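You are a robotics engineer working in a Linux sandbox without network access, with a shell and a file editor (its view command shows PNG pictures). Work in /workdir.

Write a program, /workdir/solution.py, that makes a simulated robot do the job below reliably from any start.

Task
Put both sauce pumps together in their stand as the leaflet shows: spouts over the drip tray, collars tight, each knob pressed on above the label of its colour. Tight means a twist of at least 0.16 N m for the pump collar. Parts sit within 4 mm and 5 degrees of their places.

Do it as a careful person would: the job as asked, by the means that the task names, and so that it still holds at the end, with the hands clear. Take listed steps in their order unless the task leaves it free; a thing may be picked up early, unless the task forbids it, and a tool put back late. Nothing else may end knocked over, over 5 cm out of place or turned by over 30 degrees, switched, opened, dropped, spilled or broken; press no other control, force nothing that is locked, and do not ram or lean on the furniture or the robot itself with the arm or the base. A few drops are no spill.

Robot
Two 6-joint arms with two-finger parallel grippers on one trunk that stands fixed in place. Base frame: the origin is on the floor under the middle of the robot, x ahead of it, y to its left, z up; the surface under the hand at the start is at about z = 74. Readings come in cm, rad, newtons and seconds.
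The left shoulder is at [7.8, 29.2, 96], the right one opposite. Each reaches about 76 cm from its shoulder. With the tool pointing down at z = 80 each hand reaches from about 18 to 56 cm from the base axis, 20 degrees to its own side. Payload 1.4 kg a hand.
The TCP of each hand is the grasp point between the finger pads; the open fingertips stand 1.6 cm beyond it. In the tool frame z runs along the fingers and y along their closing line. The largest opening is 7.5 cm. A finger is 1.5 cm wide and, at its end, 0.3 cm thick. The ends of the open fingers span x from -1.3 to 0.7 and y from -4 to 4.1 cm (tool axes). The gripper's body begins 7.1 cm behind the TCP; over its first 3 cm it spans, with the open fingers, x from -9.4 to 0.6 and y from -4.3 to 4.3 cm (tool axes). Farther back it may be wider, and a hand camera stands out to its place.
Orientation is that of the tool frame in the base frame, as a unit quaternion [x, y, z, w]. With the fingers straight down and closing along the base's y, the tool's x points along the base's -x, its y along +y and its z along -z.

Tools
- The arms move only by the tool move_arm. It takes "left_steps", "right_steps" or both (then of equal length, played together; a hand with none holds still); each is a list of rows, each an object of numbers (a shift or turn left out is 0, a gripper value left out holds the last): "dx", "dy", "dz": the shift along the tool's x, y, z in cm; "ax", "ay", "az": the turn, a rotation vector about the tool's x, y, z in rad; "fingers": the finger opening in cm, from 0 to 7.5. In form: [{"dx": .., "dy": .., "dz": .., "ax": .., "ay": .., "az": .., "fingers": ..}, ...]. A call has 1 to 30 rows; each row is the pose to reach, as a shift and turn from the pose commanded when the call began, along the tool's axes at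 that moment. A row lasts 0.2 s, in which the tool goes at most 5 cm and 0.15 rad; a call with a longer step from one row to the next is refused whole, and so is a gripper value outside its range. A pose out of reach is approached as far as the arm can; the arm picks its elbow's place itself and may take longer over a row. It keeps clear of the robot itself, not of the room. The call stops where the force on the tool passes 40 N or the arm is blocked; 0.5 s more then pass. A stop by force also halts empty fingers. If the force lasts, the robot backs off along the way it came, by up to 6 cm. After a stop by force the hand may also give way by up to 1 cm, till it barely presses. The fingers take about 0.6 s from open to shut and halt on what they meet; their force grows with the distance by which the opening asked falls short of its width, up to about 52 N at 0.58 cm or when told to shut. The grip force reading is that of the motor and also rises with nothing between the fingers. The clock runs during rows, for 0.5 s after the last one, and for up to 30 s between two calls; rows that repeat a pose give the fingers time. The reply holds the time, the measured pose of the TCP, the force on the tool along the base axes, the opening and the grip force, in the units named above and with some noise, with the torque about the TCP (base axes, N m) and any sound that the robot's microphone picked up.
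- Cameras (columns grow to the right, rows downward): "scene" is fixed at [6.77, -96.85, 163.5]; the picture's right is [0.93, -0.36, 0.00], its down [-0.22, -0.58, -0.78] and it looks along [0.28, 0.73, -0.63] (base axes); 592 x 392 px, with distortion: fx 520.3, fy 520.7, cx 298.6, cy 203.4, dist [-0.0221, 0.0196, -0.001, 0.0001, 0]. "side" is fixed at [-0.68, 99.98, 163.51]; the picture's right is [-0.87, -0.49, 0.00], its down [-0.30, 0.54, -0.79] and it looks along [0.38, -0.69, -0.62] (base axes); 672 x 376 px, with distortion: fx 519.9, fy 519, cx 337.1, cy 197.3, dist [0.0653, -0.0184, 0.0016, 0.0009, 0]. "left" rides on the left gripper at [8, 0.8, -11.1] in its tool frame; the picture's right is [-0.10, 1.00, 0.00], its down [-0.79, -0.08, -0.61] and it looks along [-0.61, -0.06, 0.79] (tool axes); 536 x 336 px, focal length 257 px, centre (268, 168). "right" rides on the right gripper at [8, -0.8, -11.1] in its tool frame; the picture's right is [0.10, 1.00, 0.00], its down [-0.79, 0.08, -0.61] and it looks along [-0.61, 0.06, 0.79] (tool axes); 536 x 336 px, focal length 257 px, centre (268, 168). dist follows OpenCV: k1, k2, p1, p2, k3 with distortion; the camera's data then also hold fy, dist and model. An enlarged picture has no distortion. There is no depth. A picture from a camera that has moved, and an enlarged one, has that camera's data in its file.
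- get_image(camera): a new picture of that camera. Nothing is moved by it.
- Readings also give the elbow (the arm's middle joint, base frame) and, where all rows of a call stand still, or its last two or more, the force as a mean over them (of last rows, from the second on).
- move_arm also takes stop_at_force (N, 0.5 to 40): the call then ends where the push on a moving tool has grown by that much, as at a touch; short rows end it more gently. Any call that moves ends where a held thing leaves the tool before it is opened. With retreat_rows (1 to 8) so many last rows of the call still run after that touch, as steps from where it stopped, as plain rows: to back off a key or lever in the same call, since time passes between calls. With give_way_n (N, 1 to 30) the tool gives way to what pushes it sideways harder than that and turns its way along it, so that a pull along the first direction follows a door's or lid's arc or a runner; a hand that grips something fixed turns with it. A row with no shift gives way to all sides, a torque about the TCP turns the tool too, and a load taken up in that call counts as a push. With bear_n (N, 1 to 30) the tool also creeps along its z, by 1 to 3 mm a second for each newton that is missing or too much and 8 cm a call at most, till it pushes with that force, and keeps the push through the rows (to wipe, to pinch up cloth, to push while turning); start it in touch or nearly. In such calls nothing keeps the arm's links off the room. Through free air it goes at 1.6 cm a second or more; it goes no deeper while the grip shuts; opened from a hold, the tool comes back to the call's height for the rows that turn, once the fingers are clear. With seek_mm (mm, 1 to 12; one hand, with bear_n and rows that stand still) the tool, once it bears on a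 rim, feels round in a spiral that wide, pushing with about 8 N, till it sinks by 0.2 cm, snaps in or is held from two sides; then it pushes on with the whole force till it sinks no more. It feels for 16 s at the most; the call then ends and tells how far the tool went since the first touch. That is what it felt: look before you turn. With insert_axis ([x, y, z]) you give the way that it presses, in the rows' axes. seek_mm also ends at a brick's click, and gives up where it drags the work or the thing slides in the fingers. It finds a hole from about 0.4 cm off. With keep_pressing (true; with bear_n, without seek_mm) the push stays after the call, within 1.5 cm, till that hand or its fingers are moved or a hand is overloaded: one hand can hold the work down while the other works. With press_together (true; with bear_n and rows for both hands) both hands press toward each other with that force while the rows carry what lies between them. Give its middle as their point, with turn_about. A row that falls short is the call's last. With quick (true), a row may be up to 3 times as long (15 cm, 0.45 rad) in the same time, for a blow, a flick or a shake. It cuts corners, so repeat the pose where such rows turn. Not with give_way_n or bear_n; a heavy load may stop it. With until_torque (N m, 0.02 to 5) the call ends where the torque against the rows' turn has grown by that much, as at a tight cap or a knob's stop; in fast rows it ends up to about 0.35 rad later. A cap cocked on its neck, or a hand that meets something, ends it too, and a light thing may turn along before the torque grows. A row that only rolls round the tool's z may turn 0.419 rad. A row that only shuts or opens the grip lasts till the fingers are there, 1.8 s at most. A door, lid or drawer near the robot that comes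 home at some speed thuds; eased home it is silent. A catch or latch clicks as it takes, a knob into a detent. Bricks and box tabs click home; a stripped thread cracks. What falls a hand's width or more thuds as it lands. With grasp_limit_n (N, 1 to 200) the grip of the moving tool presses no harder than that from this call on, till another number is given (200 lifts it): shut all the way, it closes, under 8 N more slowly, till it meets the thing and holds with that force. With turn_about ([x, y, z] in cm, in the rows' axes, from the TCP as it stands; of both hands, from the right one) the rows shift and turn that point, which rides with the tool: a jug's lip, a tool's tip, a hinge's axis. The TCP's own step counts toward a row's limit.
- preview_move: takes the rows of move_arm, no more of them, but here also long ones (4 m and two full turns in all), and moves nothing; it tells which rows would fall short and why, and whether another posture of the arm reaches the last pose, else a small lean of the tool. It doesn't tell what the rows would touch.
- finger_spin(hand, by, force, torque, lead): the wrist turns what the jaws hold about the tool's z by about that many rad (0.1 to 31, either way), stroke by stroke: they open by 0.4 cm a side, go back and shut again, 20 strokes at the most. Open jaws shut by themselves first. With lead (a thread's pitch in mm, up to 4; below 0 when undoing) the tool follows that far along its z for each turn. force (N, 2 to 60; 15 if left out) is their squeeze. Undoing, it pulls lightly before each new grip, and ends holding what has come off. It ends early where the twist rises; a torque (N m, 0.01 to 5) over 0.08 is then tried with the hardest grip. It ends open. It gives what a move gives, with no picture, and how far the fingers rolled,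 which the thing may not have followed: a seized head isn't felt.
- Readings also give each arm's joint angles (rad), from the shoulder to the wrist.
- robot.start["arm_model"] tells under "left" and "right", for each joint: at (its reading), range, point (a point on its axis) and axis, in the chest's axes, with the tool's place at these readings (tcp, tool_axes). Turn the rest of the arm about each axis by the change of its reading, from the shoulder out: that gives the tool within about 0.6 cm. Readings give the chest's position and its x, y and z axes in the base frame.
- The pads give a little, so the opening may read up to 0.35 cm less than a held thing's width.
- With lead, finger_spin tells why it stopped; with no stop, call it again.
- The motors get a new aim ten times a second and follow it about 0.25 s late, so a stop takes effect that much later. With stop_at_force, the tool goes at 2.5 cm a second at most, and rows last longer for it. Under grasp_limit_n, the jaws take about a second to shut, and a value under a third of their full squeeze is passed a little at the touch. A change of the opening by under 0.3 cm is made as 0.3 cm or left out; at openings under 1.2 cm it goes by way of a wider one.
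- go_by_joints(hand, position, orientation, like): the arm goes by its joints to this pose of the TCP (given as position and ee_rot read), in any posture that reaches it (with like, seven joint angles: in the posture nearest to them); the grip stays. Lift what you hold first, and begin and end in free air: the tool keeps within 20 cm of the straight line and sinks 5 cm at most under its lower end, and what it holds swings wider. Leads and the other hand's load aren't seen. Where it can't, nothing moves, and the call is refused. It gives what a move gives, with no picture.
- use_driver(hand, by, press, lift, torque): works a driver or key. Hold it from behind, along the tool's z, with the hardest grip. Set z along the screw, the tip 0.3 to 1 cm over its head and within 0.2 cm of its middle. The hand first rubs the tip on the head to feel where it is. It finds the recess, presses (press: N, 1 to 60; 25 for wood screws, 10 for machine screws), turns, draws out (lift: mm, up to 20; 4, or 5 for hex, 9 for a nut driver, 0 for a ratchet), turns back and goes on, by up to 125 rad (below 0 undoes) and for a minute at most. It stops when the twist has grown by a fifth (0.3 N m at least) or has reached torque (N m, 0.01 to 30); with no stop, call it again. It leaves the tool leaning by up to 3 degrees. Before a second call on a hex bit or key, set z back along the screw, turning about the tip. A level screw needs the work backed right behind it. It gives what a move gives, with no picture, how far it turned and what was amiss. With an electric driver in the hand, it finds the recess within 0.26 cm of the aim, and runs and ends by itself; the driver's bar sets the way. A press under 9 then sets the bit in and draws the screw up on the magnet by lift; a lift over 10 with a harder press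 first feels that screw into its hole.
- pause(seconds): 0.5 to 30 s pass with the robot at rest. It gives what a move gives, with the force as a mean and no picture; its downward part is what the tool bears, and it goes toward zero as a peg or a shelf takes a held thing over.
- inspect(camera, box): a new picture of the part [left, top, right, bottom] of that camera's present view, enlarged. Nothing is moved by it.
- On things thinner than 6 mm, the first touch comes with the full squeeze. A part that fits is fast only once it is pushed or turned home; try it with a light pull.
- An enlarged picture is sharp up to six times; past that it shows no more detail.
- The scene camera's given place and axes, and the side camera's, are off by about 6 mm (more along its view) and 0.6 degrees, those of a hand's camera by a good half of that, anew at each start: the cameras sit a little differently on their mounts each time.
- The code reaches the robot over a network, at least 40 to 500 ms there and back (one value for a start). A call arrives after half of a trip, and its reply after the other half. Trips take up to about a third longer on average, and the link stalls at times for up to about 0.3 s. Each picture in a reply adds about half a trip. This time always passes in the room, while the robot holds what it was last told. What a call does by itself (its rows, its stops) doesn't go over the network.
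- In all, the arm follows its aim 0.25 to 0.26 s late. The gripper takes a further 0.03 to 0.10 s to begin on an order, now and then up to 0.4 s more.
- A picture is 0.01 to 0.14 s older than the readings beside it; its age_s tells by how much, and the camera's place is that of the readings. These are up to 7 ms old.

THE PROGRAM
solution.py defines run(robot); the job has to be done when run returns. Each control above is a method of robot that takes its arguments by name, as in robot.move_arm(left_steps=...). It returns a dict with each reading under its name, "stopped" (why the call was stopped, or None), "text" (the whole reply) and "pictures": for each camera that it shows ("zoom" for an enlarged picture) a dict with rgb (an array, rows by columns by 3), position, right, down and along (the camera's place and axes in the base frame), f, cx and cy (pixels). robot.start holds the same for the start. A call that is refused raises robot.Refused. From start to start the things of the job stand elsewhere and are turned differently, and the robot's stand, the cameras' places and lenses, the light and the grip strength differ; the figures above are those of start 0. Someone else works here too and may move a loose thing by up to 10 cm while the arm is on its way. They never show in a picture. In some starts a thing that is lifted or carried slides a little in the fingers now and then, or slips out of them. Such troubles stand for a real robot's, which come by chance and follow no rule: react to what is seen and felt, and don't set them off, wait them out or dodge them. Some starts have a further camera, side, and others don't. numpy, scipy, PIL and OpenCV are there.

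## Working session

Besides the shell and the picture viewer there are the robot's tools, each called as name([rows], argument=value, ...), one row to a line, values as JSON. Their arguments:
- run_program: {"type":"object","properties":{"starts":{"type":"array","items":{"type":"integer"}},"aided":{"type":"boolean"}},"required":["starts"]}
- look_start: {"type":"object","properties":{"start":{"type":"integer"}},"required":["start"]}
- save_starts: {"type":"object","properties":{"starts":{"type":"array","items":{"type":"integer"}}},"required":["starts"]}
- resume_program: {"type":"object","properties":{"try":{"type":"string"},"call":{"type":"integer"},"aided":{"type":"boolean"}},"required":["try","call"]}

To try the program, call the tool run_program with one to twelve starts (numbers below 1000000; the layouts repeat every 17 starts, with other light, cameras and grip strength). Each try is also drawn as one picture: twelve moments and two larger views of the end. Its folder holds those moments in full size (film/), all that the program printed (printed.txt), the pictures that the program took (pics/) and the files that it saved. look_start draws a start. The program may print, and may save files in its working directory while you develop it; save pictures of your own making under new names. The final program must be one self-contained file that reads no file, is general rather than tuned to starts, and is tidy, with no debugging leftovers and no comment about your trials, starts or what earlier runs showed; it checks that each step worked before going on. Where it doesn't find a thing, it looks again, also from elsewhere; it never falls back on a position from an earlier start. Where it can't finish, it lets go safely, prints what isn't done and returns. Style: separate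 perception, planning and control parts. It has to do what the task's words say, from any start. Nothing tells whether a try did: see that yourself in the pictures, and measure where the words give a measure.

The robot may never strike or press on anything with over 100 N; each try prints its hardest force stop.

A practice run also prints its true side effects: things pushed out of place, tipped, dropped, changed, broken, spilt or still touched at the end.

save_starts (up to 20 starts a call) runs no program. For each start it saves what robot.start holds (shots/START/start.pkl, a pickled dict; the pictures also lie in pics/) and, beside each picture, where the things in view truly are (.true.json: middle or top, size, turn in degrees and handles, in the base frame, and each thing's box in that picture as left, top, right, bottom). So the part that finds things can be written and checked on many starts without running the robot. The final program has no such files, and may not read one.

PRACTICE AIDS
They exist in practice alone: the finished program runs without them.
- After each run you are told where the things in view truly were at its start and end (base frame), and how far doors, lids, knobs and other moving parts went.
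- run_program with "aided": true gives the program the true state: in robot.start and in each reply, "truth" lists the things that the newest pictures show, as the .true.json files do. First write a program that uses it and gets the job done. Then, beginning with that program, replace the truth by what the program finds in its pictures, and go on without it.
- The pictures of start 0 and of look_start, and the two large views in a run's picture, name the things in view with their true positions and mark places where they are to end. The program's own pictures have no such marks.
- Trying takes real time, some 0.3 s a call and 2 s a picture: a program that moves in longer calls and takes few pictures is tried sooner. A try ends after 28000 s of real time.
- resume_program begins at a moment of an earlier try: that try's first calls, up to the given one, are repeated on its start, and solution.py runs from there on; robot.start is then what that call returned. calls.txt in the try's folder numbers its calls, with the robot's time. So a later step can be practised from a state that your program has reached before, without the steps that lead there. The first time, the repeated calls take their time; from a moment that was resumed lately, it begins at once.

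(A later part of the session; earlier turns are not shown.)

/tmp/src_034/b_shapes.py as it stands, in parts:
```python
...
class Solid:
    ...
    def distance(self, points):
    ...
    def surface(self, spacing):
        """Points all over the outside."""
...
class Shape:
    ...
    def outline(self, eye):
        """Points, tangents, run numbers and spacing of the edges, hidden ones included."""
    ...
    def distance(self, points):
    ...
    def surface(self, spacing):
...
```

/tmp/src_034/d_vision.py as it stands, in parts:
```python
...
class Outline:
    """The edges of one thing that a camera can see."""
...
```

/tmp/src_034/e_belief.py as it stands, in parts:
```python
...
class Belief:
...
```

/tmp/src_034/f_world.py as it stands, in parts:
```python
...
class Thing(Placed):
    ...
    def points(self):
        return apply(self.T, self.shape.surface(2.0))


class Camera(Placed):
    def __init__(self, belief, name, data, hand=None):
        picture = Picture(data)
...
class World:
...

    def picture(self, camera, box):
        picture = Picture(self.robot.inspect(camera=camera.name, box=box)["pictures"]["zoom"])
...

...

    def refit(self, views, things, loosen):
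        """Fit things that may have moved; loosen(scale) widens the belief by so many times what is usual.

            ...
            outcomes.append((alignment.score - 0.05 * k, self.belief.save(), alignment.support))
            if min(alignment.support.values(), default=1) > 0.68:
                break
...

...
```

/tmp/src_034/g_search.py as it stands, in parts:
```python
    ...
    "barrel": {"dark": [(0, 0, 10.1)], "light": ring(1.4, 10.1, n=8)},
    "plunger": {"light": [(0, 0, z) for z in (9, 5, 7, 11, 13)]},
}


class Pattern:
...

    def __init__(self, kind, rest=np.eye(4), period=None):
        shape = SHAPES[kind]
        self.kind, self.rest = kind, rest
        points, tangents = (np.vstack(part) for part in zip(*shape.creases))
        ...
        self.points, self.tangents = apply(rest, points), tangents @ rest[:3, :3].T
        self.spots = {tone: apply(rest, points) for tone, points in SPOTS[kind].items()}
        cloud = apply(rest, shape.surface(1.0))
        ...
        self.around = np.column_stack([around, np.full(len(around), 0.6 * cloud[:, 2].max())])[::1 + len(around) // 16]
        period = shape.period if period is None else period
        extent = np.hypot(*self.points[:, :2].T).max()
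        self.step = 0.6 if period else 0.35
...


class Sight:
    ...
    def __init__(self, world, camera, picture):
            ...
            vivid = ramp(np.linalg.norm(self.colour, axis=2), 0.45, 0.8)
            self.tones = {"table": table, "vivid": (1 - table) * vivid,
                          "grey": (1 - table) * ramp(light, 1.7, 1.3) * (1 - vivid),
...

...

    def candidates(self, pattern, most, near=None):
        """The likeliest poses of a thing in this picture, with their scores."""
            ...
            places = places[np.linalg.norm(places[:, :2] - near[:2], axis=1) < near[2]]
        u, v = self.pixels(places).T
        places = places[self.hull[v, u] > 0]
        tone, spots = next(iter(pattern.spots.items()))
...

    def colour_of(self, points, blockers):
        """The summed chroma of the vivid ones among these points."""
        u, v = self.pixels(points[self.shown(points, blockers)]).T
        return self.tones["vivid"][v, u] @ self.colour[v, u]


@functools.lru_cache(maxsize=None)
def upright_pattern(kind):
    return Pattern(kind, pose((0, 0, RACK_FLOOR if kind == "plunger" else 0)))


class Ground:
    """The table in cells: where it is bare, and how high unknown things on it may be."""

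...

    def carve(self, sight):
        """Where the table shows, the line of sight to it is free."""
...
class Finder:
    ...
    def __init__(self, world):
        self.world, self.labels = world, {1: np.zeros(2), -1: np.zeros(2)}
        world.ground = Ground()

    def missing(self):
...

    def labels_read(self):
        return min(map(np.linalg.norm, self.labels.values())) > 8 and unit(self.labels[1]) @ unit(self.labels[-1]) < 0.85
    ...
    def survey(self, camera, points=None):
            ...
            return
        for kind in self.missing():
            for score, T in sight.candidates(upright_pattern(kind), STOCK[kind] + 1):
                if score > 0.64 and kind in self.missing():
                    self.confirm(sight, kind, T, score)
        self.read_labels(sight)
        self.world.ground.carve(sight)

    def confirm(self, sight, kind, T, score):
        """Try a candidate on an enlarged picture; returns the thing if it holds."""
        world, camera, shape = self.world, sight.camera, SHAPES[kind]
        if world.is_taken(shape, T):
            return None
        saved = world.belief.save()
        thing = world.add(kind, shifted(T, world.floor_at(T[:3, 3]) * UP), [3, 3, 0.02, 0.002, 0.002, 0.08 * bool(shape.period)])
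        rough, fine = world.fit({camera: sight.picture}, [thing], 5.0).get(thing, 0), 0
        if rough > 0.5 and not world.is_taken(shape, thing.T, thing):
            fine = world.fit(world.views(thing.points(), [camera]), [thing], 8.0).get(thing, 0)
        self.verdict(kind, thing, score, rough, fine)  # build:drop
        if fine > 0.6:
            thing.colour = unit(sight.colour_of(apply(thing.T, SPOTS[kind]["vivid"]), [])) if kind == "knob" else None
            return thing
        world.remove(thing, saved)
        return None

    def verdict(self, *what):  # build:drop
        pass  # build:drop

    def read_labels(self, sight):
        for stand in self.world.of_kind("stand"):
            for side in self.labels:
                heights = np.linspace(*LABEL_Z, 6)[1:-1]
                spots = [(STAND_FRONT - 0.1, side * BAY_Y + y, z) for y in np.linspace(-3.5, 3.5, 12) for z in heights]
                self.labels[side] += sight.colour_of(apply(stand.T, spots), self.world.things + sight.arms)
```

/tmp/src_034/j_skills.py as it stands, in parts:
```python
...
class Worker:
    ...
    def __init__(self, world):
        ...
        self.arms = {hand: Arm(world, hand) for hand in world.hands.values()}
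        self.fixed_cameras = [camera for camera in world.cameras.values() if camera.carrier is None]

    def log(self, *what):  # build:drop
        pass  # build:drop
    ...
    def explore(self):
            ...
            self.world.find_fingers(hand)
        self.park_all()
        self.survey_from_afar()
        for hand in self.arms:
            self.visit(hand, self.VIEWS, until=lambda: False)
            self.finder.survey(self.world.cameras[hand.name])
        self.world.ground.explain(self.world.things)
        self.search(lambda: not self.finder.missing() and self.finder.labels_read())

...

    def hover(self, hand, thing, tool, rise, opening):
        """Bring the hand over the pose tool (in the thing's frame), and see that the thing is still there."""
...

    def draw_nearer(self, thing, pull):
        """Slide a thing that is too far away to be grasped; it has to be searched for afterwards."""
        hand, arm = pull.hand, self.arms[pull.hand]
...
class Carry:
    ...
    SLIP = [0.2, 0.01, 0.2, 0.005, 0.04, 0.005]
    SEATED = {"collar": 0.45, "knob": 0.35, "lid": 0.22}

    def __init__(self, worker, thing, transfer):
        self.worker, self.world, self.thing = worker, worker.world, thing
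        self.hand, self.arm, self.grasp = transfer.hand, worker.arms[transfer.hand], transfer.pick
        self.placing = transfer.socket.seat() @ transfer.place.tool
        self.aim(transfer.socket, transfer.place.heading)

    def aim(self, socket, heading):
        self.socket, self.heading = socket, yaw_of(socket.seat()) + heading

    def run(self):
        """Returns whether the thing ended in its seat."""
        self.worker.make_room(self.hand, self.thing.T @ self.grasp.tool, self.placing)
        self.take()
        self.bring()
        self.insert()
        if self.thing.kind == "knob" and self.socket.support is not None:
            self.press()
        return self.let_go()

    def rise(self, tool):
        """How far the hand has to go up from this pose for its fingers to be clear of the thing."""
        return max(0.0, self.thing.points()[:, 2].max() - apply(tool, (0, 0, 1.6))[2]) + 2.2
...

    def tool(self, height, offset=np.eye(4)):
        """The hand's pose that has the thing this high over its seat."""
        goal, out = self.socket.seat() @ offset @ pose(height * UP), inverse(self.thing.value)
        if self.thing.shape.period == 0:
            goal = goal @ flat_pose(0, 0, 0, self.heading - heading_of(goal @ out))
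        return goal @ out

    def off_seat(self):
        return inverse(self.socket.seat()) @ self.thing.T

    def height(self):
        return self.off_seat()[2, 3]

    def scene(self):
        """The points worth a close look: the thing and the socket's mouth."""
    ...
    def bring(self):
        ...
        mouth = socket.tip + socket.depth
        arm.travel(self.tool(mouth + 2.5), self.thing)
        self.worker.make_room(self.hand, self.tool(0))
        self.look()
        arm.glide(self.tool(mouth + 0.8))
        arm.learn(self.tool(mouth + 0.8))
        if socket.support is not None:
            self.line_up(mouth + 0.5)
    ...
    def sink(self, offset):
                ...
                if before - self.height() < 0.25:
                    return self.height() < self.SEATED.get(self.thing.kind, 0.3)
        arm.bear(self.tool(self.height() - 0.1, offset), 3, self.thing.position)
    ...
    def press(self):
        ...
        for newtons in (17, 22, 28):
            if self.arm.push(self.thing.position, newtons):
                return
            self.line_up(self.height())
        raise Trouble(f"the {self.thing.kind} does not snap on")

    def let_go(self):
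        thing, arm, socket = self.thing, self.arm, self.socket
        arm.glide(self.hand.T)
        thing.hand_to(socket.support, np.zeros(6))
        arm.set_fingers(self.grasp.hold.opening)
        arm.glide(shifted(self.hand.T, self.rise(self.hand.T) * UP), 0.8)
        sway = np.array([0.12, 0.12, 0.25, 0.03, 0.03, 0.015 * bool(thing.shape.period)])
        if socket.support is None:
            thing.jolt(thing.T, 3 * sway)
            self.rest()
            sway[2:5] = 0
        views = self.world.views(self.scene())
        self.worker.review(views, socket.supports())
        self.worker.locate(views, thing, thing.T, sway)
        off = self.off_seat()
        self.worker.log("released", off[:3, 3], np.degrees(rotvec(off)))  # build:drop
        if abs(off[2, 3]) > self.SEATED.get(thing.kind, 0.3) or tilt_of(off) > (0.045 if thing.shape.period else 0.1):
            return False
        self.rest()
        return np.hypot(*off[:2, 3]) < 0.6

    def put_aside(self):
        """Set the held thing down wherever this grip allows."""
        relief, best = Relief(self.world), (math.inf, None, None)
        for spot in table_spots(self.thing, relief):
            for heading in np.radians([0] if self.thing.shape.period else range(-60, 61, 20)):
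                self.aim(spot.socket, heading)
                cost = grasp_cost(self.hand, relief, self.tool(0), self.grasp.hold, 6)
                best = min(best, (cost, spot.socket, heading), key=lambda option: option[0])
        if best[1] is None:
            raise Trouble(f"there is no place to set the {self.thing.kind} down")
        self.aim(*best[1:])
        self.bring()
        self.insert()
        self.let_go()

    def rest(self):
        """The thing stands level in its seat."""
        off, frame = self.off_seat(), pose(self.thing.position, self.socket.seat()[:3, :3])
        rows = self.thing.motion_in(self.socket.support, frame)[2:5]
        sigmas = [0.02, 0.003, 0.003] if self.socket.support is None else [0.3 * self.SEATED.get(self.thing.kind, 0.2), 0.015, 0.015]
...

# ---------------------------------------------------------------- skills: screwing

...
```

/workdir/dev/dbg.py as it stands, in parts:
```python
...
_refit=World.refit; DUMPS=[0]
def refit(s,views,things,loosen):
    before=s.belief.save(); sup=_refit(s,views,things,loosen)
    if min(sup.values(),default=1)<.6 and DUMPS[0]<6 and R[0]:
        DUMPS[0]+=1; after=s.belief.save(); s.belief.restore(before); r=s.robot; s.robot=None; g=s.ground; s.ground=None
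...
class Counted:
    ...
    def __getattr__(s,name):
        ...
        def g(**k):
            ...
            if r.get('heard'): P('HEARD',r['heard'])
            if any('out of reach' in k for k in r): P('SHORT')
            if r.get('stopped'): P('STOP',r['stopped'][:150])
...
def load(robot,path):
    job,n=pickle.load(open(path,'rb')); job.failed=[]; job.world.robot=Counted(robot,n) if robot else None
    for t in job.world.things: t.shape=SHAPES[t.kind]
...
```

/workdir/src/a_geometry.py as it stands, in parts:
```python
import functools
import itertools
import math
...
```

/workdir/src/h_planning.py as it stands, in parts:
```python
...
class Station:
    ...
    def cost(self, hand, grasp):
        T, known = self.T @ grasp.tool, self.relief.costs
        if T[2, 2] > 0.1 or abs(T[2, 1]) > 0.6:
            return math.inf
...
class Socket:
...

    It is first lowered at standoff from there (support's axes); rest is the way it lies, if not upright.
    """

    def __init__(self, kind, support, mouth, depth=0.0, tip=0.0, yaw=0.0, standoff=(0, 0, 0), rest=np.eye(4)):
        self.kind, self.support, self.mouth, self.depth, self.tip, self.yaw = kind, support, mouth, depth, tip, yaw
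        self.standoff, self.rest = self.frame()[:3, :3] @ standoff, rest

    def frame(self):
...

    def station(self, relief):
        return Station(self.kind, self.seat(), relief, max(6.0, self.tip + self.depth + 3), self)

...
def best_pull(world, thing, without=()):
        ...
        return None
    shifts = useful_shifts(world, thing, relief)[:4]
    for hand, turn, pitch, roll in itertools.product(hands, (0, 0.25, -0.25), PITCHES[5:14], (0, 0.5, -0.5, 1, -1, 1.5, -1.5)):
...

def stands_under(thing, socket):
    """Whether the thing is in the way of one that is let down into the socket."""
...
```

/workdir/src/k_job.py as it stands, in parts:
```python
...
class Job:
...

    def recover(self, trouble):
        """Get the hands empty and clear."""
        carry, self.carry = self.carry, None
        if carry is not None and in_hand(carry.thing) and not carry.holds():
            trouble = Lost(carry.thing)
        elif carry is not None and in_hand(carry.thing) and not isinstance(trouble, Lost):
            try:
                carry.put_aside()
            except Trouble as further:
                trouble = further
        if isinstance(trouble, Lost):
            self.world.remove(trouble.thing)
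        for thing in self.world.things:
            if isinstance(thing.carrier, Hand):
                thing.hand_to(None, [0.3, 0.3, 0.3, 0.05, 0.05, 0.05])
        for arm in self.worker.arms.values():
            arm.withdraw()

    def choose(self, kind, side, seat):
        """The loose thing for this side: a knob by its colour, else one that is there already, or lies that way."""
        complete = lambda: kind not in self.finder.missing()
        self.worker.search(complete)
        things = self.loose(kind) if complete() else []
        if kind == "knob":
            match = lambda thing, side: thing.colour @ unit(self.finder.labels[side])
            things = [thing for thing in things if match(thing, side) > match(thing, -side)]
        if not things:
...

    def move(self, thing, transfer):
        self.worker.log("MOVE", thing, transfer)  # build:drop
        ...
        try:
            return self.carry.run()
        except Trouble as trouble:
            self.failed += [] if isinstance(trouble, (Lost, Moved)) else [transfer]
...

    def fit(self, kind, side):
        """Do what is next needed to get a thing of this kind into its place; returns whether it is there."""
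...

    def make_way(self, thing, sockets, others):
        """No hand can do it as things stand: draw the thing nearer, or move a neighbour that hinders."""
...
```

```bash
cd /workdir; grep -v "  v[0-9]" runs/034_start44/log.txt | grep -B8 -A14 "left the tool" | cut -c1-170; grep -c MOVE runs/02[78]_*/log.txt runs/03*/log.txt | awk -F: '{s+=$2} END {print s}'; grep -h "in hand" runs/034*/log.txt | tr -d '[]' | awk '{ if (sqrt($4*$4+$5*$5+$6*$6)>0.35 || sqrt($7*$7+$8*$8+$9*$9)>6) print }' | head -30
```

```text
[264]      truth lid [0.   0.01 0.06] tilt 1 1
[264]    in hand [0.   0.   0.04] [ 0.18 -0.11  0.3 ]
[266]    down [ 0.07 -0.18  0.  ] 0.8
[274]      truth lid [0. 0. 0.] tilt 0 0
[274]    released [ 0.2  -0.06  0.  ] [-0.05 -0.09 -0.07]
[274] MOVE lid [41.  2. 74.] 100 tilt 0 cost 4.0 right p 54 h 100 0 to [62.  1. 82.] 0 t251
[279]      truth lid [0. 0. 0.] tilt 0 0
[285]    closed 3.49 [1.4, 1.0]
[287] STOP stopped in row 15 (right hand): the held thing left the tool; the commanded pose is now the measured one
[287] TROUBLE the arm was stopped on its way
[293]    no    lid [47.6  4.2 74. ] tilt 0 0.66 0.52 0.32
[295]    no    lid [47.6  4.1 74. ] tilt 0 0.70 0.62 0.37
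[297]    FOUND lid [66.  17.7 74. ] tilt 0 0.79 0.98 0.99
[298] TROUBLE the lid can't be reached
[298] TROUBLE the lid can't be reached
[298] TROUBLE the lid can't be reached
[298] TROUBLE the lid can't be reached
[298] TROUBLE the lid can't be reached
[298] TROUBLE the lid can't be reached
[298] TROUBLE the lid can't be reached
[298] TROUBLE the lid can't be reached
[298] Traceback (most recent call last):
  File "/workdir/dev/dbg.py", line 108, in main
254
116    in hand  0.47 -0.03  0.04 -1.23  2.14  1.44
150    in hand  0.29 -0.07 -0.26 -1.09  0.23  1.33
143    in hand -0.29 -0.03  0.24  0.53 -0.16 -0.76
415    in hand -0.28 -0.   -0.3  -0.   -0.01  0.15
133    in hand -0.27  0.02  0.27 -0.56 -0.57  0.97
265    in hand 0.1  0.   0.35  0.38 -0.39  0.34
```

```bash
cd /workdir; cat > /tmp/t13.py <<'E'
import sys,glob; sys.path.insert(0,'/workdir/dev')
from dbg import *
job=load(None,'runs/034_start47/state_0037_explored.pkl'); w=job.world
S=job.stand.T
for t in w.things: print(t.kind,t.position.round(1),round(np.degrees(yaw_of(t.T))),apply(inverse(S),t.position).round(1))
for h in w.hands.values(): print(h.name,h.kinematics.base)
E
python3 /tmp/t13.py; python3 - <<'E'
import json
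for s in (13,):
    d=json.load(open(f'/workdir/shots/{s}/pics/000_scene.true.json'))
    for x in d if isinstance(d,list) else d['things']: print(x['name'],x.get('centre') or x.get('middle'),x.get('size'))
E
ls shots/13/pics; python3 dev/mont.py 2 700 shots/13/pics/000_scene.png shots/13/pics/000_side.png runs/034_start47/ground.png
```

```text
stand [56.5  6.5 74. ] 0 [0. 0. 0.]
jar [50.5 28.2 74. ] 93 [-6.1 21.7  0.1]
jar [ 58.3 -11.9  74. ] 93 [  1.8 -18.4   0. ]
tray [37.2  2.8 74. ] 167 [-19.3  -3.8  -0. ]
lid [ 59.5 -27.6  74. ] 3 [  3.  -34.1  -0. ]
knob [ 31.  -28.3  74. ] 0 [-25.4 -34.9  -0.1]
knob [ 44.4 -20.6  74. ] 0 [-12.  -27.1  -0. ]
collar [ 35.8 -16.6  74. ] 0 [-20.6 -23.1  -0. ]
collar [65.9 -2.1 74. ] 0 [ 9.4 -8.6  0. ]
barrel [32.2 20.9 74. ] 0 [-24.3  14.4   0. ]
plunger [40.5 25.3 74.4] 0 [-16.   18.7   0.4]
rack [40.6 33.5 74. ] 0 [-16.   27.    0.1]
lid [66.6 36.  74. ] 109 [10.  29.5  0.1]
barrel [36.6 41.3 74. ] 0 [-20.   34.8   0.1]
plunger [40.6 36.3 74.4] 0 [-16.   29.7   0.5]
left [ 5.99 30.   91.9 ]
right [  5.99 -30.    91.9 ]
sauce jar [50.5, 28.2, 78.0] [9.0, 11.0, 8.0]
pump lid [67.2, 34.3, 76.8] [9.4, 15.1, 5.7]
pump barrel [36.6, 41.3, 79.0] [3.4, 3.2, 10.1]
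pump plunger [40.5, 36.2, 81.1] [1.9, 1.9, 13.4]
sauce jar [58.3, -11.9, 78.0] [9.0, 11.0, 8.0]
pump lid [57.7, -27.6, 76.8] [9.4, 15.1, 5.7]
pump barrel [32.2, 20.9, 79.0] [3.4, 3.2, 10.1]
pump plunger [40.5, 25.2, 81.1] [1.9, 1.9, 13.4]
drip tray [37.2, 2.7, 74.9] [19.0, 5.3, 1.8]
pump collar [35.9, -16.6, 75.4] [4.6, 4.6, 2.8]
red pump knob [44.5, -20.6, 75.5] [3.8, 3.8, 3.0]
pump collar [65.9, -2.1, 75.4] [4.6, 4.6, 2.8]
yellow pump knob [31.1, -28.4, 75.5] [3.8, 3.8, 3.0]
herb dip pot [49.5, 52.5, 75.1] [5.3, 5.3, 2.2]
000_left.json
000_left.png
000_left.true.json
000_right.json
000_right.png
000_right.true.json
000_scene.json
000_scene.png
000_scene.true.json
000_side.json
000_side.png
000_side.true.json
```

View /tmp/m.png

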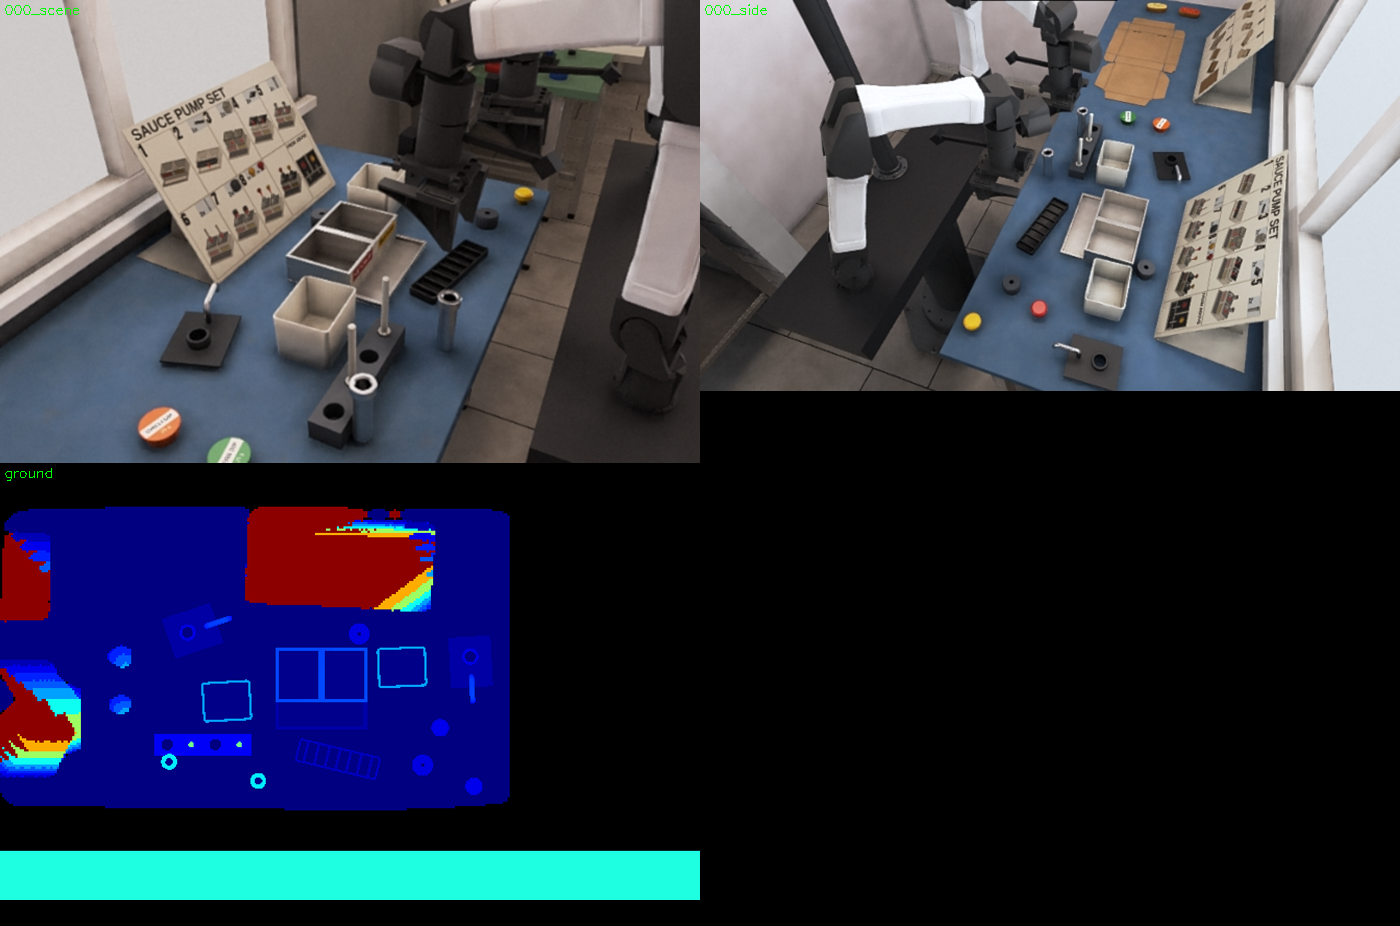

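```bash
cd /workdir; cat > /tmp/t13.py <<'E'
import sys,glob; sys.path.insert(0,'/workdir/dev')
from dbg import *
job=load(None,'runs/034_start47/state_0037_explored.pkl'); w=job.world
st=job.stand; c=max(w.of_kind('collar'),key=lambda t:t.position[0]); h=w.hands['right']
cloud=hand_shape(0.0,-1).surface(0.25)
res=[]
for head in range(10,75,5):
  for pitch in range(36,72,2):
    for roll in np.arange(-1.5,1.6,.25):
        R=tool_rotation(np.radians(head),np.radians(pitch))@rot((0,0,roll))
        d,T=hooked(c,R); e=min(ease(h,T),ease(h,shifted(T,3*UP)))
        if e<0.0: continue
        p=apply(T,cloud); near=p[p[:,2]<82]
        cl=st.shape.distance(apply(inverse(st.T),near)).min(); low=p[cloud[:,2]<-5,2].min()-74
        res.append((head,pitch,roll,d,e,cl,low))
res=np.array(res); ok=res[(res[:,5]>0.05)&(res[:,6]>0.3)]
print(len(res),len(ok)); print('min pitch by heading',[(hd,res[res[:,0]==hd,1].min()) for hd in np.unique(res[:,0])])
print(ok[np.argsort(-ok[:,3])][:25])
print(ok[np.argsort(-ok[:,5])][:10])
E
timeout 500 python3 /tmp/t13.py
```

```text
2590 637
min pitch by heading [(np.float64(10.0), np.float64(36.0)), (np.float64(15.0), np.float64(36.0)), (np.float64(20.0), np.float64(36.0)), (np.float64(25.0), np.float64(36.0)), (np.float64(30.0), np.float64(36.0)), (np.float64(35.0), np.float64(36.0)), (np.float64(40.0), np.float64(36.0)), (np.float64(45.0), np.float64(36.0)), (np.float64(50.0), np.float64(36.0)), (np.float64(55.0), np.float64(36.0)), (np.float64(60.0), np.float64(36.0)), (np.float64(65.0), np.float64(36.0)), (np.float64(70.0), np.float64(36.0))]
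[[45.   40.   -0.25  0.48  0.01  0.09  5.91]
 [40.   40.   -0.25  0.48  0.05  0.06  5.91]
 [25.   40.    0.25  0.48  0.06  0.34  5.66]
 [10.   40.    0.25  0.48  0.04  0.09  5.66]
 [15.   40.    0.25  0.48  0.06  0.2   5.66]
 [20.   40.    0.25  0.48  0.07  0.34  5.66]
 [35.   40.    0.25  0.48  0.    0.35  5.66]
 [30.   40.    0.25  0.48  0.04  0.34  5.66]
 [35.   42.    0.25  0.47  0.1   0.23  5.18]
 [30.   42.    0.25  0.47  0.13  0.22  5.18]
 [25.   42.    0.25  0.47  0.14  0.21  5.18]
 [20.   42.    0.25  0.47  0.15  0.21  5.18]
 [50.   42.   -0.25  0.47  0.07  0.23  5.44]
 [40.   42.    0.25  0.47  0.07  0.26  5.18]
 [50.   44.    0.    0.47  0.08  0.06  4.63]
 [65.   48.   -0.25  0.46  0.07  0.9   4.01]
 [55.   48.   -0.25  0.46  0.2   0.36  4.01]
 [50.   48.   -0.25  0.46  0.23  0.11  4.01]
 [55.   48.    0.25  0.46  0.1   0.15  3.72]
 [60.   48.   -0.25  0.46  0.15  0.64  4.01]
 [50.   48.    0.25  0.46  0.17  0.08  3.72]
 [20.   44.    0.25  0.45  0.2   0.08  4.71]
 [25.   44.    0.25  0.45  0.2   0.09  4.71]
 [40.   44.    0.25  0.45  0.14  0.15  4.71]
 [50.   44.    0.25  0.45  0.03  0.3   4.71]]
[[70.   70.    1.5   0.    0.09  1.6   1.39]
 [70.   68.    1.5   0.    0.07  1.59  1.73]
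 [70.   66.    1.5   0.    0.04  1.59  2.07]
 [70.   70.    1.25  0.    0.11  1.49  1.54]
 [70.   68.    1.25  0.    0.08  1.48  1.88]
 [70.   66.    1.25  0.    0.05  1.47  2.21]
 [70.   64.    1.25  0.    0.01  1.46  2.55]
 [65.   54.    1.5   0.    0.    1.34  4.1 ]
 [65.   70.    1.5   0.    0.22  1.33  1.39]
 [65.   68.    1.5   0.    0.21  1.33  1.73]]
```

```bash
cd /workdir; python3 - <<'E'
import re
p='src/h_planning.py'; s=open(p).read()
old=s[s.index("    shifts = useful_shifts(world, thing, relief)[:4]"):s.index("def stands_under")]
new='''    shifts, both_ways = useful_shifts(world, thing, relief)[:4], lambda *sizes: {way * size for size in sizes for way in (1, -1)}
    for hand, turn, pitch, roll in itertools.product(hands, both_ways(0, 0.25, 0.5, 0.7), PITCHES[5:14], both_ways(0, 0.25, 0.5, 1, 1.5)):
        away, cloud = thing.position - hand.kinematics.base, hand_cloud(0.0, hand.side)
        depth, T = hooked(thing, tool_rotation(math.atan2(away[1], away[0]) + turn, pitch) @ rot((0, 0, roll)))
        cost = grasp_cost(hand, relief, T, Pull.SHUT, 3) - 5 * min(depth, 0.9) if depth > 0.35 else math.inf
        if cost < best[0] and thing.shape.distance(apply(inverse(thing.T) @ T, cloud[cloud[:, 2] < -1.5])).min() > 0.25:
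            for there, shift in shifts:
                total = cost + there + max(grasp_cost(hand, relief, shifted(T, s * shift), Pull.SHUT, 3) for s in (0.3, 0.6, 1))
                best = min(best, (total, Pull(hand, inverse(thing.T) @ T, shift)), key=lambda option: option[0])
    return best[1]


'''
s=s.replace(old,new).replace("abs(T[2, 1]) > 0.6","abs(T[2, 1]) > 0.35")
open(p,'w').write(s)
E
head -8 /tmp/t.py > /tmp/t2.py; sed -i 's/^job=load(None,.runs.034_start25.*//' /tmp/t2.py; timeout 500 python3 /tmp/t2.py
```

```text
034_start47 [65.91 -2.13 74.  ] right [65.41 -2.9  77.69] pitch 54 head 54 yz -0.20 depth 0.41 [-1.22 -6.89  0.  ] ease 0.32 3.8 s
034_start47 [65.83 -2.31 73.99] right [65.46 -3.22 77.66] pitch 58 head 65 yz -0.21 depth 0.36 [-1.74 -9.85  0.  ] ease 0.28 3.2 s
031_start6/ [ 77.82 -45.97  74.  ] right [ 76.26 -44.52  77.24] pitch 58 head -27 yz 0.71 depth 0.68 [-9.4   3.42  0.  ] ease 0.17 9.3 s
031_start10 [77.55 39.36 74.  ] left [75.59 39.06 77.24] pitch 58 head 22 yz -0.71 depth 0.68 [-9.4  -3.42  0.  ] ease 0.22 7.0 s
```

```bash
cd /workdir; python3 - <<'E'
def edit(p,*pairs):
    s=open(p).read()
    for a,b in pairs:
        if isinstance(a,tuple):
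            i=s.index(a[0]); j=s.index(a[1],i) if a[1] else len(s); s=s[:i]+b+s[j:]
        else:
            assert s.count(a)==1,(s.count(a),a); s=s.replace(a,b)
    open(p,'w').write(s)
open('dev/edit.py','w').write('''def edit(p,*pairs):
    p='/workdir/'+p; s=open(p).read()
    for a,b in pairs:
        if isinstance(a,tuple):
            i=s.index(a[0]); j=s.index(a[1],i) if a[1] else len(s); s=s[:i]+b+s[j:]
        else:
            assert s.count(a)==1,(s.count(a),a); s=s.replace(a,b)
    open(p,'w').write(s)
''')
edit('src/f_world.py',
('''    def picture(self, camera, box):''','''    def share_in_sight(self, thing, views):
        """How much of the thing's outline the best of these views has clear of other things."""
        blockers = [(body.shape, body.T) for body in self.blockers() if body is not thing]
        outlines = [Outline(picture, camera.T, thing.shape, thing.T, blockers) for camera, picture in views.items()]
        return max((len(outline) / max(outline.unblocked, 1) for outline in outlines), default=0)

    def picture(self, camera, box):'''))
edit('src/g_search.py',
('''    "plunger": {"light": [(0, 0, z) for z in (9, 5, 7, 11, 13)]},
}
''','''    "plunger": {"light": [(0, 0, z) for z in (9, 5, 7, 11, 13)]},
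}
FALLEN_SPOTS = {**SPOTS, "barrel": {"other": [(0, 0, z) for z in (5, 1, 3, 7, 9.5)]}}
'''),
('''    def __init__(self, kind, rest=np.eye(4), period=None):
        shape = SHAPES[kind]
''','''    def __init__(self, kind, rest):
        shape = SHAPES[kind]
'''),
('''for tone, points in SPOTS[kind].items()}''','''for tone, points in (FALLEN_SPOTS if tilt_of(rest) else SPOTS)[kind].items()}'''),
('''        period = shape.period if period is None else period
''','''        period = shape.period if abs(rest[2, 2]) > 0.99 else 2 * math.pi
'''),
('''{"table": table, "vivid"''','''{"table": table, "other": 1 - table, "vivid"'''),
(('    def candidates(self, pattern, most, near=None):','        u, v = self.pixels(places).T\n        places = places[self.hull'),
'''    def candidates(self, pattern, places, most):
        """The likeliest poses of a thing at some of these places, with their scores."""
'''),
(('@functools.lru_cache(maxsize=None)\ndef upright_pattern','class Ground:'),
'''@functools.lru_cache(maxsize=None)
def patterns_of(kind):
    """The pattern of a thing that stands upright, then those of one that has fallen."""
    return [Pattern(kind, rest) for rest in [pose((0, 0, RACK_FLOOR if kind == "plunger" else 0)), *FALLEN.get(kind, ())]]


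'''),
('''    def carve(self, sight):''','''    def places(self, step, on=(), reach=0.5):
        """Where a thing may rest: on the table, or on top of those of these things that are within its reach."""
        places = np.stack(np.meshgrid(np.arange(18, 92, step), np.arange(-62, 62, step), [TABLE]), -1).reshape(-1, 3)
        cells = lambda points: tuple(np.clip(((points[:, :2] - self.CORNER) / self.CELL).astype(int), 0, self.CELLS - 1).T)
        tops = np.full(self.CELLS, TABLE)
        for thing in on:
            points = apply(thing.T, thing.shape.surface(0.4))
            np.maximum.at(tops, cells(points), points[:, 2])
        places[:, 2] = cv2.dilate(tops, np.ones((1 + 2 * int(reach / self.CELL),) * 2))[cells(places)]
        return places[places[:, 2] > TABLE + 0.8] if on else places

    def carve(self, sight):'''),
('''        world.ground = Ground()
''','''        self.strays, world.ground = {}, Ground()
'''),
(('        for kind in self.missing():\n            for score, T in sight.candidates','        self.read_labels(sight)'),
'''        for stray in list(self.strays):
            self.trace(sight, stray)
        for kind in set(self.missing()) - {stray.kind for stray in self.strays} and self.missing():
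            pattern = patterns_of(kind)[0]
            for score, T in sight.candidates(pattern, self.world.ground.places(pattern.step), STOCK[kind] + 1):
                if score > 0.64 and kind in self.missing():
                    self.confirm(sight, kind, T, score)
'''),
(('    def confirm(self, sight, kind, T, score):','    def verdict'),
'''    def confirm(self, sight, kind, T, score):
        """Try an upright candidate on an enlarged picture, and keep it if it holds."""
        world, camera, shape = self.world, sight.camera, SHAPES[kind]
        if world.is_taken(shape, T):
            return
        saved = world.belief.save()
        thing = world.add(kind, shifted(T, world.floor_at(T[:3, 3]) * UP), [3, 3, 0.02, 0.002, 0.002, 0.08 * bool(shape.period)])
        rough, fine = world.fit({camera: sight.picture}, [thing], 5.0).get(thing, 0), 0
        if rough > 0.5 and not world.is_taken(shape, thing.T, thing):
            views = world.views(thing.points(), [camera])
            fine = world.fit(views, [thing], 8.0).get(thing, 0) * min(1.0, world.share_in_sight(thing, views) / 0.4)
        self.verdict(kind, thing, score, rough, fine)  # build:drop
        if fine > 0.6:
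            thing.colour = unit(sight.colour_of(thing.T, SPOTS["knob"]["vivid"])) if kind == "knob" else None
        else:
            world.remove(thing, saved)

    def lose(self, thing, *guesses):
        """Forget where a thing is, but for some guesses; from now on it is looked for in any pose."""
        self.strays[thing] = [*guesses, thing.T]
        self.world.remove(thing)

    def stray_poses(self, sight, stray):
        """Where the picture suggests that a stray thing is, best first."""
        ground, last = self.world.ground, self.strays[stray][-1][:3, 3]
        reach, found = 0.8 * np.abs(stray.shape.surface(1.0)[:, 1]).max(), []
        for pattern in patterns_of(stray.kind):
            layers = [ground.places(pattern.step)] + [ground.places(pattern.step, self.world.things, r) for r in (0.5, reach)]
            found += sight.candidates(pattern, layers[0], 2) + sight.candidates(pattern, np.vstack(layers[1:]), 2)
        ranked = [(score - 0.003 * np.linalg.norm((T[:3, 3] - last)[:2]), T) for score, T in found]
        return [(score, T) for score, T in sorted(ranked, key=lambda pair: -pair[0])[:5] if score > 0.5]

    def trace(self, sight, stray):
        """Try the likely poses of a stray thing from all cameras, and keep the best if it holds."""
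        world, shape = self.world, stray.shape
        guesses, self.strays[stray] = self.strays[stray][:-1], self.strays[stray][-1:]
        poses = [(1.0, T) for T in guesses] + self.stray_poses(sight, stray)
        saved, pictures, best = world.belief.save(), [], (0.62, None, None)
        for score, T in poses:
            thing = world.add(stray.kind, T, [0.02, 0.02, 0.02, 0.002, 0.002, 0.002])
            views = next((views for at, views in pictures if gap(at, T)[0] < 0.3 * shape.radius + 1), None)
            if views is None:
                views = world.views(np.vstack([thing.points() + shift for shift in (-1.5, 1.5)]))
                pictures.append((T, views))
            loosen = lambda scale: thing.jolt(pose(apply(T, shape.middle)), [0.5 + 0.1 * scale] * 2 + [0.2 * scale - 0.15]
                                              + [0.03 * scale - 0.025] * 2 + [0.1])
            support = world.refit(views, [thing], loosen, 0.75).get(thing, 0)
            merit = support * min(1.0, world.share_in_sight(thing, views) / (0.5 if score < 1 else 0.1))
            merit *= thing.points()[:, 2].min() > TABLE - 0.6 and not world.is_taken(shape, thing.T, thing)
            self.verdict(stray.kind, thing, score, support, merit)  # build:drop
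            best = max(best, (merit, thing.T, views), key=lambda option: option[0])
            world.remove(thing, saved)
        if best[1] is not None:
            thing = world.add(stray.kind, best[1], [0.3, 0.3, 0.15, 0.02, 0.02, 0.02])
            world.fit(best[2], [thing], 4.0)
            thing.colour = stray.colour
            del self.strays[stray]

'''),
('''    def colour_of(self, points, blockers):
        """The summed chroma of the vivid ones among these points."""
''','''    def colour_of(self, frame, points, blockers=()):
        """The summed chroma of the vivid ones among these points of frame."""
        points = apply(frame, points)
'''),
('sight.colour_of(apply(stand.T, spots), self','sight.colour_of(stand.T, spots, self'),
('''        for kind in set(self.missing()) - {stray.kind for stray in self.strays} and self.missing():
''','''        for kind in self.unseen():
'''),
('''                if score > 0.64 and kind in self.missing():''','''                if score > 0.64 and kind in self.unseen():'''),
('''    def labels_read(self):''','''    def unseen(self):
        """The kinds of which a thing has never been found."""
        known = [thing.kind for thing in (*self.world.things, *self.strays)]
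        return [kind for kind, count in STOCK.items() if known.count(kind) < count]

    def labels_read(self):'''))
edit('src/f_world.py',
('def refit(self, views, things, loosen):','def refit(self, views, things, loosen, enough=0.68):'),
('default=1) > 0.68:','default=1) > enough:'))
edit('dev/dbg.py',('def refit(s,views,things,loosen):','def refit(s,views,things,loosen,*a):'),('sup=_refit(s,views,things,loosen)','sup=_refit(s,views,things,loosen,*a)'),
('and DUMPS[0]<6 and R[0]','and DUMPS[0]<6 and R[0] and not a'),
("job.failed=[];","job.failed=[]; job.finder.__dict__.setdefault('strays',{});"),
("P('SHORT')","P('SHORT',[(k,r[k]) for k in r if 'out of reach' in k])"))
E
```

```text
(no output)
```

```bash
cd /workdir; python3 - <<'E'
import sys; sys.path.insert(0,'dev')
from edit import edit
edit('src/f_world.py',
('''        return apply(self.T, self.shape.surface(2.0))
''','''        return apply(self.T, self.shape.surface(2.0))

    def shows_yaw(self):
        return self.shape.period > 0 or abs(self.T[2, 2]) < 0.99
'''))
edit('src/h_planning.py',
('''    It is first lowered at standoff from there (support's axes); rest is the way it lies, if not upright.
    """

''','''    It is first lowered at standoff from there (support's axes); rest is the way it lies, if not upright.
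    """

    SLACK = {"collar": 0.45, "knob": 0.35, "lid": 0.22}

'''),
('''        self.standoff, self.rest = self.frame()[:3, :3] @ standoff, rest
''','''        self.standoff, self.rest, self.slack = self.frame()[:3, :3] @ standoff, rest, self.SLACK.get(kind, 0.3)
'''),
('''    def station(self, relief):
''','''    def holds(self, thing):
        off = inverse(self.seat()) @ thing.T
        square = tilt_of(off) < 0.045 and abs(yaw_of(off)) < 0.15 if thing.shape.period else tilt_of(off) < 0.1
        return square and abs(off[2, 3]) < self.slack and np.hypot(*off[:2, 3]) < 0.6

    def station(self, relief):
'''))
edit('src/j_skills.py',
('''        self.fixed_cameras = [camera for camera in world.cameras.values() if camera.carrier is None]
''','''        self.fixed_cameras = [camera for camera in world.cameras.values() if camera.carrier is None]
        self.snapped = set()
'''),
('''        self.park_all()
        self.survey_from_afar()
        for views in (self.VIEWS, self.MORE_VIEWS):''','''        self.park_all()
        for (stray, poses), camera in itertools.product(dict(self.finder.strays).items(), self.world.cameras.values()):
            if stray in self.finder.strays:
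                self.finder.survey(camera, around(flat_pose(*poses[-1][:2, 3], TABLE), 14, 0, 8))
        if not found():
            self.survey_from_afar()
        for views in (self.VIEWS, self.MORE_VIEWS):'''),
(('    def hover(self','    def draw_nearer'),'''    def find_again(self, thing):
        """See that a loose thing is still about where it was."""
        views = self.world.views(thing.points())
        self.world.fit(views, [other for other in self.world.things if other is not thing])
        self.locate(views, thing, flat_pose(*thing.position), [0.1, 0.1, 0, 0, 0, 0.015 * thing.shows_yaw()])

    def take_stock(self, things):
        """Glance over these loose things, and look closely at any that seems to be gone."""
        if things:
            views = self.world.views(np.vstack([thing.points() for thing in things]), self.fixed_cameras)
            for thing, support in self.world.fit(views, things + self.world.of_kind("stand")).items():
                if support < 0.4 and thing in things:
                    self.find_again(thing)

    def hover(self, hand, thing, tool, rise, opening):
        """Bring the hand over the pose tool (in the thing's frame), and see that all is still as planned."""
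        planned, arm = thing.T, self.arms[hand]
        arm.travel(shifted(thing.T @ tool, rise * UP), fingers=opening)
        self.find_again(thing)
        self.take_stock([other for other in self.world.of_kind("rack", *SUPPORTS) if other.carrier is None and other is not thing])
        if gap(planned, thing.T)[0] > 1.2:
            raise Moved(f"the {thing.kind} has moved")
        arm.settle(shifted(thing.T @ tool, rise * UP), within=0.15, rounds=3)

'''),
('''        """Slide a thing that is too far away to be grasped; it has to be searched for afterwards."""''',
'''        """Slide a thing out from where it can't be grasped; it has to be searched for afterwards."""'''),
('''        self.world.remove(thing)
''','''        self.finder.lose(thing, shifted(thing.T, pull.shift))
'''),
(('    SEATED = {"collar"','    def rise(self, tool)'),'''
    def __init__(self, worker, thing, transfer):
        self.worker, self.world, self.thing = worker, worker.world, thing
        self.hand, self.arm, self.grasp = transfer.hand, worker.arms[transfer.hand], transfer.pick
        self.origin = Socket(thing.kind, None, thing.position, rest=pose(rotation=thing.T[:3, :3]))
        self.aim(transfer.socket, transfer.place.tool)

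    def aim(self, socket, tool):
        self.socket, self.placing = socket, socket.seat() @ tool

    def run(self):
        self.worker.make_room(self.hand, self.thing.T @ self.grasp.tool, self.placing)
        self.take()
        self.bring()
        self.insert()
        if self.thing.kind == "knob" and self.socket.support is not None:
            self.press()
        self.let_go()
        self.check()

'''),
(('    def tool(self, height, offset','    def scene(self)'),'''    def tool(self, height, offset=np.eye(4)):
        """The hand's pose that has the thing this high over its seat."""
        goal, out = shifted(self.socket.seat() @ offset, height * UP), inverse(self.thing.value)
        if self.thing.shape.period == 0:
            goal = goal @ flat_pose(0, 0, 0, heading_of(inverse(goal) @ self.placing) - heading_of(out))
        return goal @ out

    def off_seat(self):
        return inverse(self.socket.seat()) @ self.thing.T

    def height(self):
        return self.thing.position[2] - self.socket.seat()[2, 3]

'''),
('''        arm.travel(self.tool(mouth + 2.5), self.thing)
''','''        arm.travel(shifted(self.tool(mouth + 2.5), socket.standoff), self.thing)
'''),
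('''        arm.glide(self.tool(mouth + 0.8))
        arm.learn(self.tool(mouth + 0.8))
''','''        near = shifted(self.tool(mouth + 0.8), 0.3 * socket.standoff)
        arm.glide(near)
        arm.learn(near)
'''),
('self.height() < self.SEATED.get(self.thing.kind, 0.3)','self.height() < self.socket.slack'),
('''            if self.arm.push(self.thing.position, newtons):
                return
''','''            if self.arm.push(self.thing.position, newtons):
                return self.worker.snapped.add(self.socket.support)
'''),
(('    def let_go(self):','# ---------------------------------------------------------------- skills: screwing'),'''    def let_go(self):
        self.arm.glide(self.hand.T)
        self.thing.hand_to(self.socket.support, np.zeros(6))
        self.arm.set_fingers(self.grasp.hold.opening)
        self.arm.glide(shifted(self.hand.T, self.rise(self.hand.T) * UP), 0.8)

    def check(self):
        """See where the thing has come to rest."""
        thing, socket = self.thing, self.socket
        sway, upright = np.array([0.12, 0.12, 0.25, 0.03, 0.03, 0.015 * bool(thing.shape.period)]), not tilt_of(socket.rest)
        if upright and socket.support is None:
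            thing.jolt(thing.T, 3 * sway)
            self.rest([0.02, 0.003, 0.003])
            sway[2:5] = 0
        views = self.world.views(self.scene())
        self.worker.review(views, socket.supports())
        self.worker.locate(views, thing, thing.T, sway)
        self.worker.log("released", self.off_seat()[:3, 3], np.degrees(rotvec(self.off_seat())))  # build:drop
        if upright and socket.holds(thing):
            self.rest([0.3 * socket.slack, 0.015, 0.015])

    def rest(self, sigmas):
        """The thing stands level in its seat."""
        off, frame = self.off_seat(), pose(self.thing.position, self.socket.seat()[:3, :3])
        rows = self.thing.motion_in(self.socket.support, frame)[2:5]
        self.world.belief.measure(rows, np.array([-off[2, 3], off[1, 2], -off[0, 2]]), sigmas)

    def put_aside(self):
        """Set the held thing down, by feel, on a free place or else where it came from."""
        relief, thing, options = Relief(self.world), self.thing, [(9.0, self.origin, self.grasp.tool)]
        for spot in table_spots(thing, relief):
            for heading in [self.grasp.heading] if thing.shape.period else np.radians(range(-60, 61, 20)):
                tool = flat_pose(0, 0, 0, heading - self.grasp.heading) @ self.grasp.tool
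                options.append((grasp_cost(self.hand, relief, spot.T @ tool, self.grasp.hold, 6), spot.socket, tool))
        for cost, socket, tool in sorted(options, key=lambda option: option[0]):
            self.aim(socket, tool)
            if math.isfinite(cost) and plan_path(self.world, self.hand, self.tool(3), thing):
                self.arm.travel(self.tool(3), thing)
                self.arm.settle(self.tool(1), within=0.15, rounds=2)
                self.insert()
                return self.let_go()
        raise Trouble(f"there is no place to set the {thing.kind} down")


'''))
edit('src/k_job.py',
(('    def recover(self, trouble):','    def move(self'),'''    def recover(self, trouble):
        """Get the hands empty and clear, and note what has to be found again."""
        carry, self.carry = self.carry, None
        lost = trouble.thing if isinstance(trouble, Lost) else None
        if carry is not None and in_hand(carry.thing):
            lost = carry.thing
            if carry.holds():
                with contextlib.suppress(Trouble):
                    carry.put_aside()
        if lost is not None:
            self.finder.lose(lost, *[carry.socket.seat()] if carry is not None and lost is carry.thing else [])
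        for arm in self.worker.arms.values():
            arm.withdraw()

    def choose(self, kind, side, seat):
        """The loose thing for this side: a knob by its colour, else one that is there already, or lies that way."""
        self.worker.search(lambda: not set(self.finder.missing()) & set(SUPPORTS))
        things = self.loose(kind)
        if kind == "knob":
            match = lambda thing, side: thing.colour @ unit(self.finder.labels[side])
            things = [thing for thing in things if match(thing, side) > match(thing, -side)]
        if not things:
            raise Trouble(f"a {kind} was not found")
        return max(things, key=lambda thing: side * thing.position[1] + 200 * (gap(thing.T, seat)[0] < 3))

'''),
('            return self.carry.run()\n','            self.carry.run()\n'),
(('    def fit(self, kind, side):','    def make_way'),'''    def is_home(self, thing, socket):
        if thing.kind == "knob":
            return socket.support in self.worker.snapped and gap(thing.T, socket.seat())[0] < 1
        return socket.holds(thing)

    def fit(self, kind, side):
        """Bring a thing of this kind a step nearer to its place; returns whether it is there."""
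        support = self.fitted.get((SUPPORTS[kind], side), self.stand)
        sockets = sockets_for(kind, side, support)
        thing = self.choose(kind, side, sockets[0].seat())
        is_home = lambda: thing in self.world.things and any(self.is_home(thing, socket) for socket in sockets)
        if not is_home():
            self.advance(thing, sockets)
        if is_home():
            thing.hand_to(support, np.zeros(6))
            self.fitted[kind, side] = thing
        return (kind, side) in self.fitted

    def advance(self, thing, sockets):
        others = [other for other in self.loose() if other is not thing]
        for other in others:
            if stands_under(other, sockets[0]):
                return self.set_aside(other)
        route = best_route(self.world, thing, sockets, failed=self.failed)
        if not route:
            return self.make_way(thing, sockets, others)
        self.move(thing, route[0])

'''))
edit('src/a_geometry.py',('import functools\n','import contextlib\nimport functools\n'))
edit('dev/dbg.py',("job.finder.__dict__.setdefault('strays',{});","job.finder.__dict__.setdefault('strays',{}); job.worker.__dict__.setdefault('snapped',set());"))
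E
cat > dev/drops.py <<'E'
"""practice only: let things fall on purpose, to try the recovery"""
from dbg import *
PLAN={}
_bring=Carry.bring
def bring(s):
    f=PLAN.pop(s.thing.kind,None)
    if f is None: return _bring(s)
    if f>0:
        path=plan_path(s.world,s.hand,s.tool(s.socket.tip+s.socket.depth+2.5),s.thing)
        path=np.array(path[:max(2,int(f*len(path)))]); s.arm.go(s.arm.paced(path+s.arm.bias,2.5))
    P('DROP',s.thing.kind,s.thing.position.round(1)); s.arm.set_fingers(min(7.5,s.hand.opening+1.2)); s.world.robot.pause(seconds=2)
    raise Trouble('dropped')
Carry.bring=bring
def right(job,kind):
    job.worker.search(lambda:not job.finder.strays)
    if job.finder.strays: raise Trouble('not found')
    t=[t for t in job.world.things if t.kind==kind][-1]
    job.world.robot.get_image(camera='scene')
    P('NOW',kind,t.position.round(1),'tilt %.0f'%np.degrees(tilt_of(t.T)),[(x['name'],x['centre'],x.get('tilt')) for x in R[0].truth if x['name'].endswith(kind)],apply(t.T,CENTRE[kind]))
    if tilt_of(t.T)<0.03 and t.position[2]<74.2: return True
    job.set_aside(t); return False
def drops(job,plan):
    job.worker.explore(); job.checkpoint('explored')
    for kind,f in plan:
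        t=min(job.loose(kind),key=lambda t:t.position[0]); PLAN[kind]=f
        socket=Socket(kind,None,apply(job.stand.T,(0,0,18 if f else 8))-(0,0,9))
        route=best_route(job.world,t,[socket]) or [way_aside(job.world,t)]
        try: job.move(t,route[0])
        except Trouble as e: P('TROUBLE',e); job.recover(e)
        PLAN.clear()
        try: job.persist(right,job,kind); print('righted',kind,R[0].n)
        except Trouble as e: print('FAILED',kind,e,R[0].n); job.finder.strays.clear()
        job.checkpoint('after_'+kind)
    job.worker.park_all()
E
cat > solution.py <<'E'
import sys; sys.path.insert(0,'/workdir/dev')
from drops import *
def run(robot):
    n=int(os.getcwd().split('start')[-1]); f=[0,.3,0,.5][n%4]
    main(robot,no_side=n%2==1,limit=1500,then=lambda job:drops(job,[(k,f) for k in('barrel','plunger','knob','collar','lid')]))
E
python3 -c "
import sys; sys.path.insert(0,'dev'); import drops"
```

```text
(no output)
```

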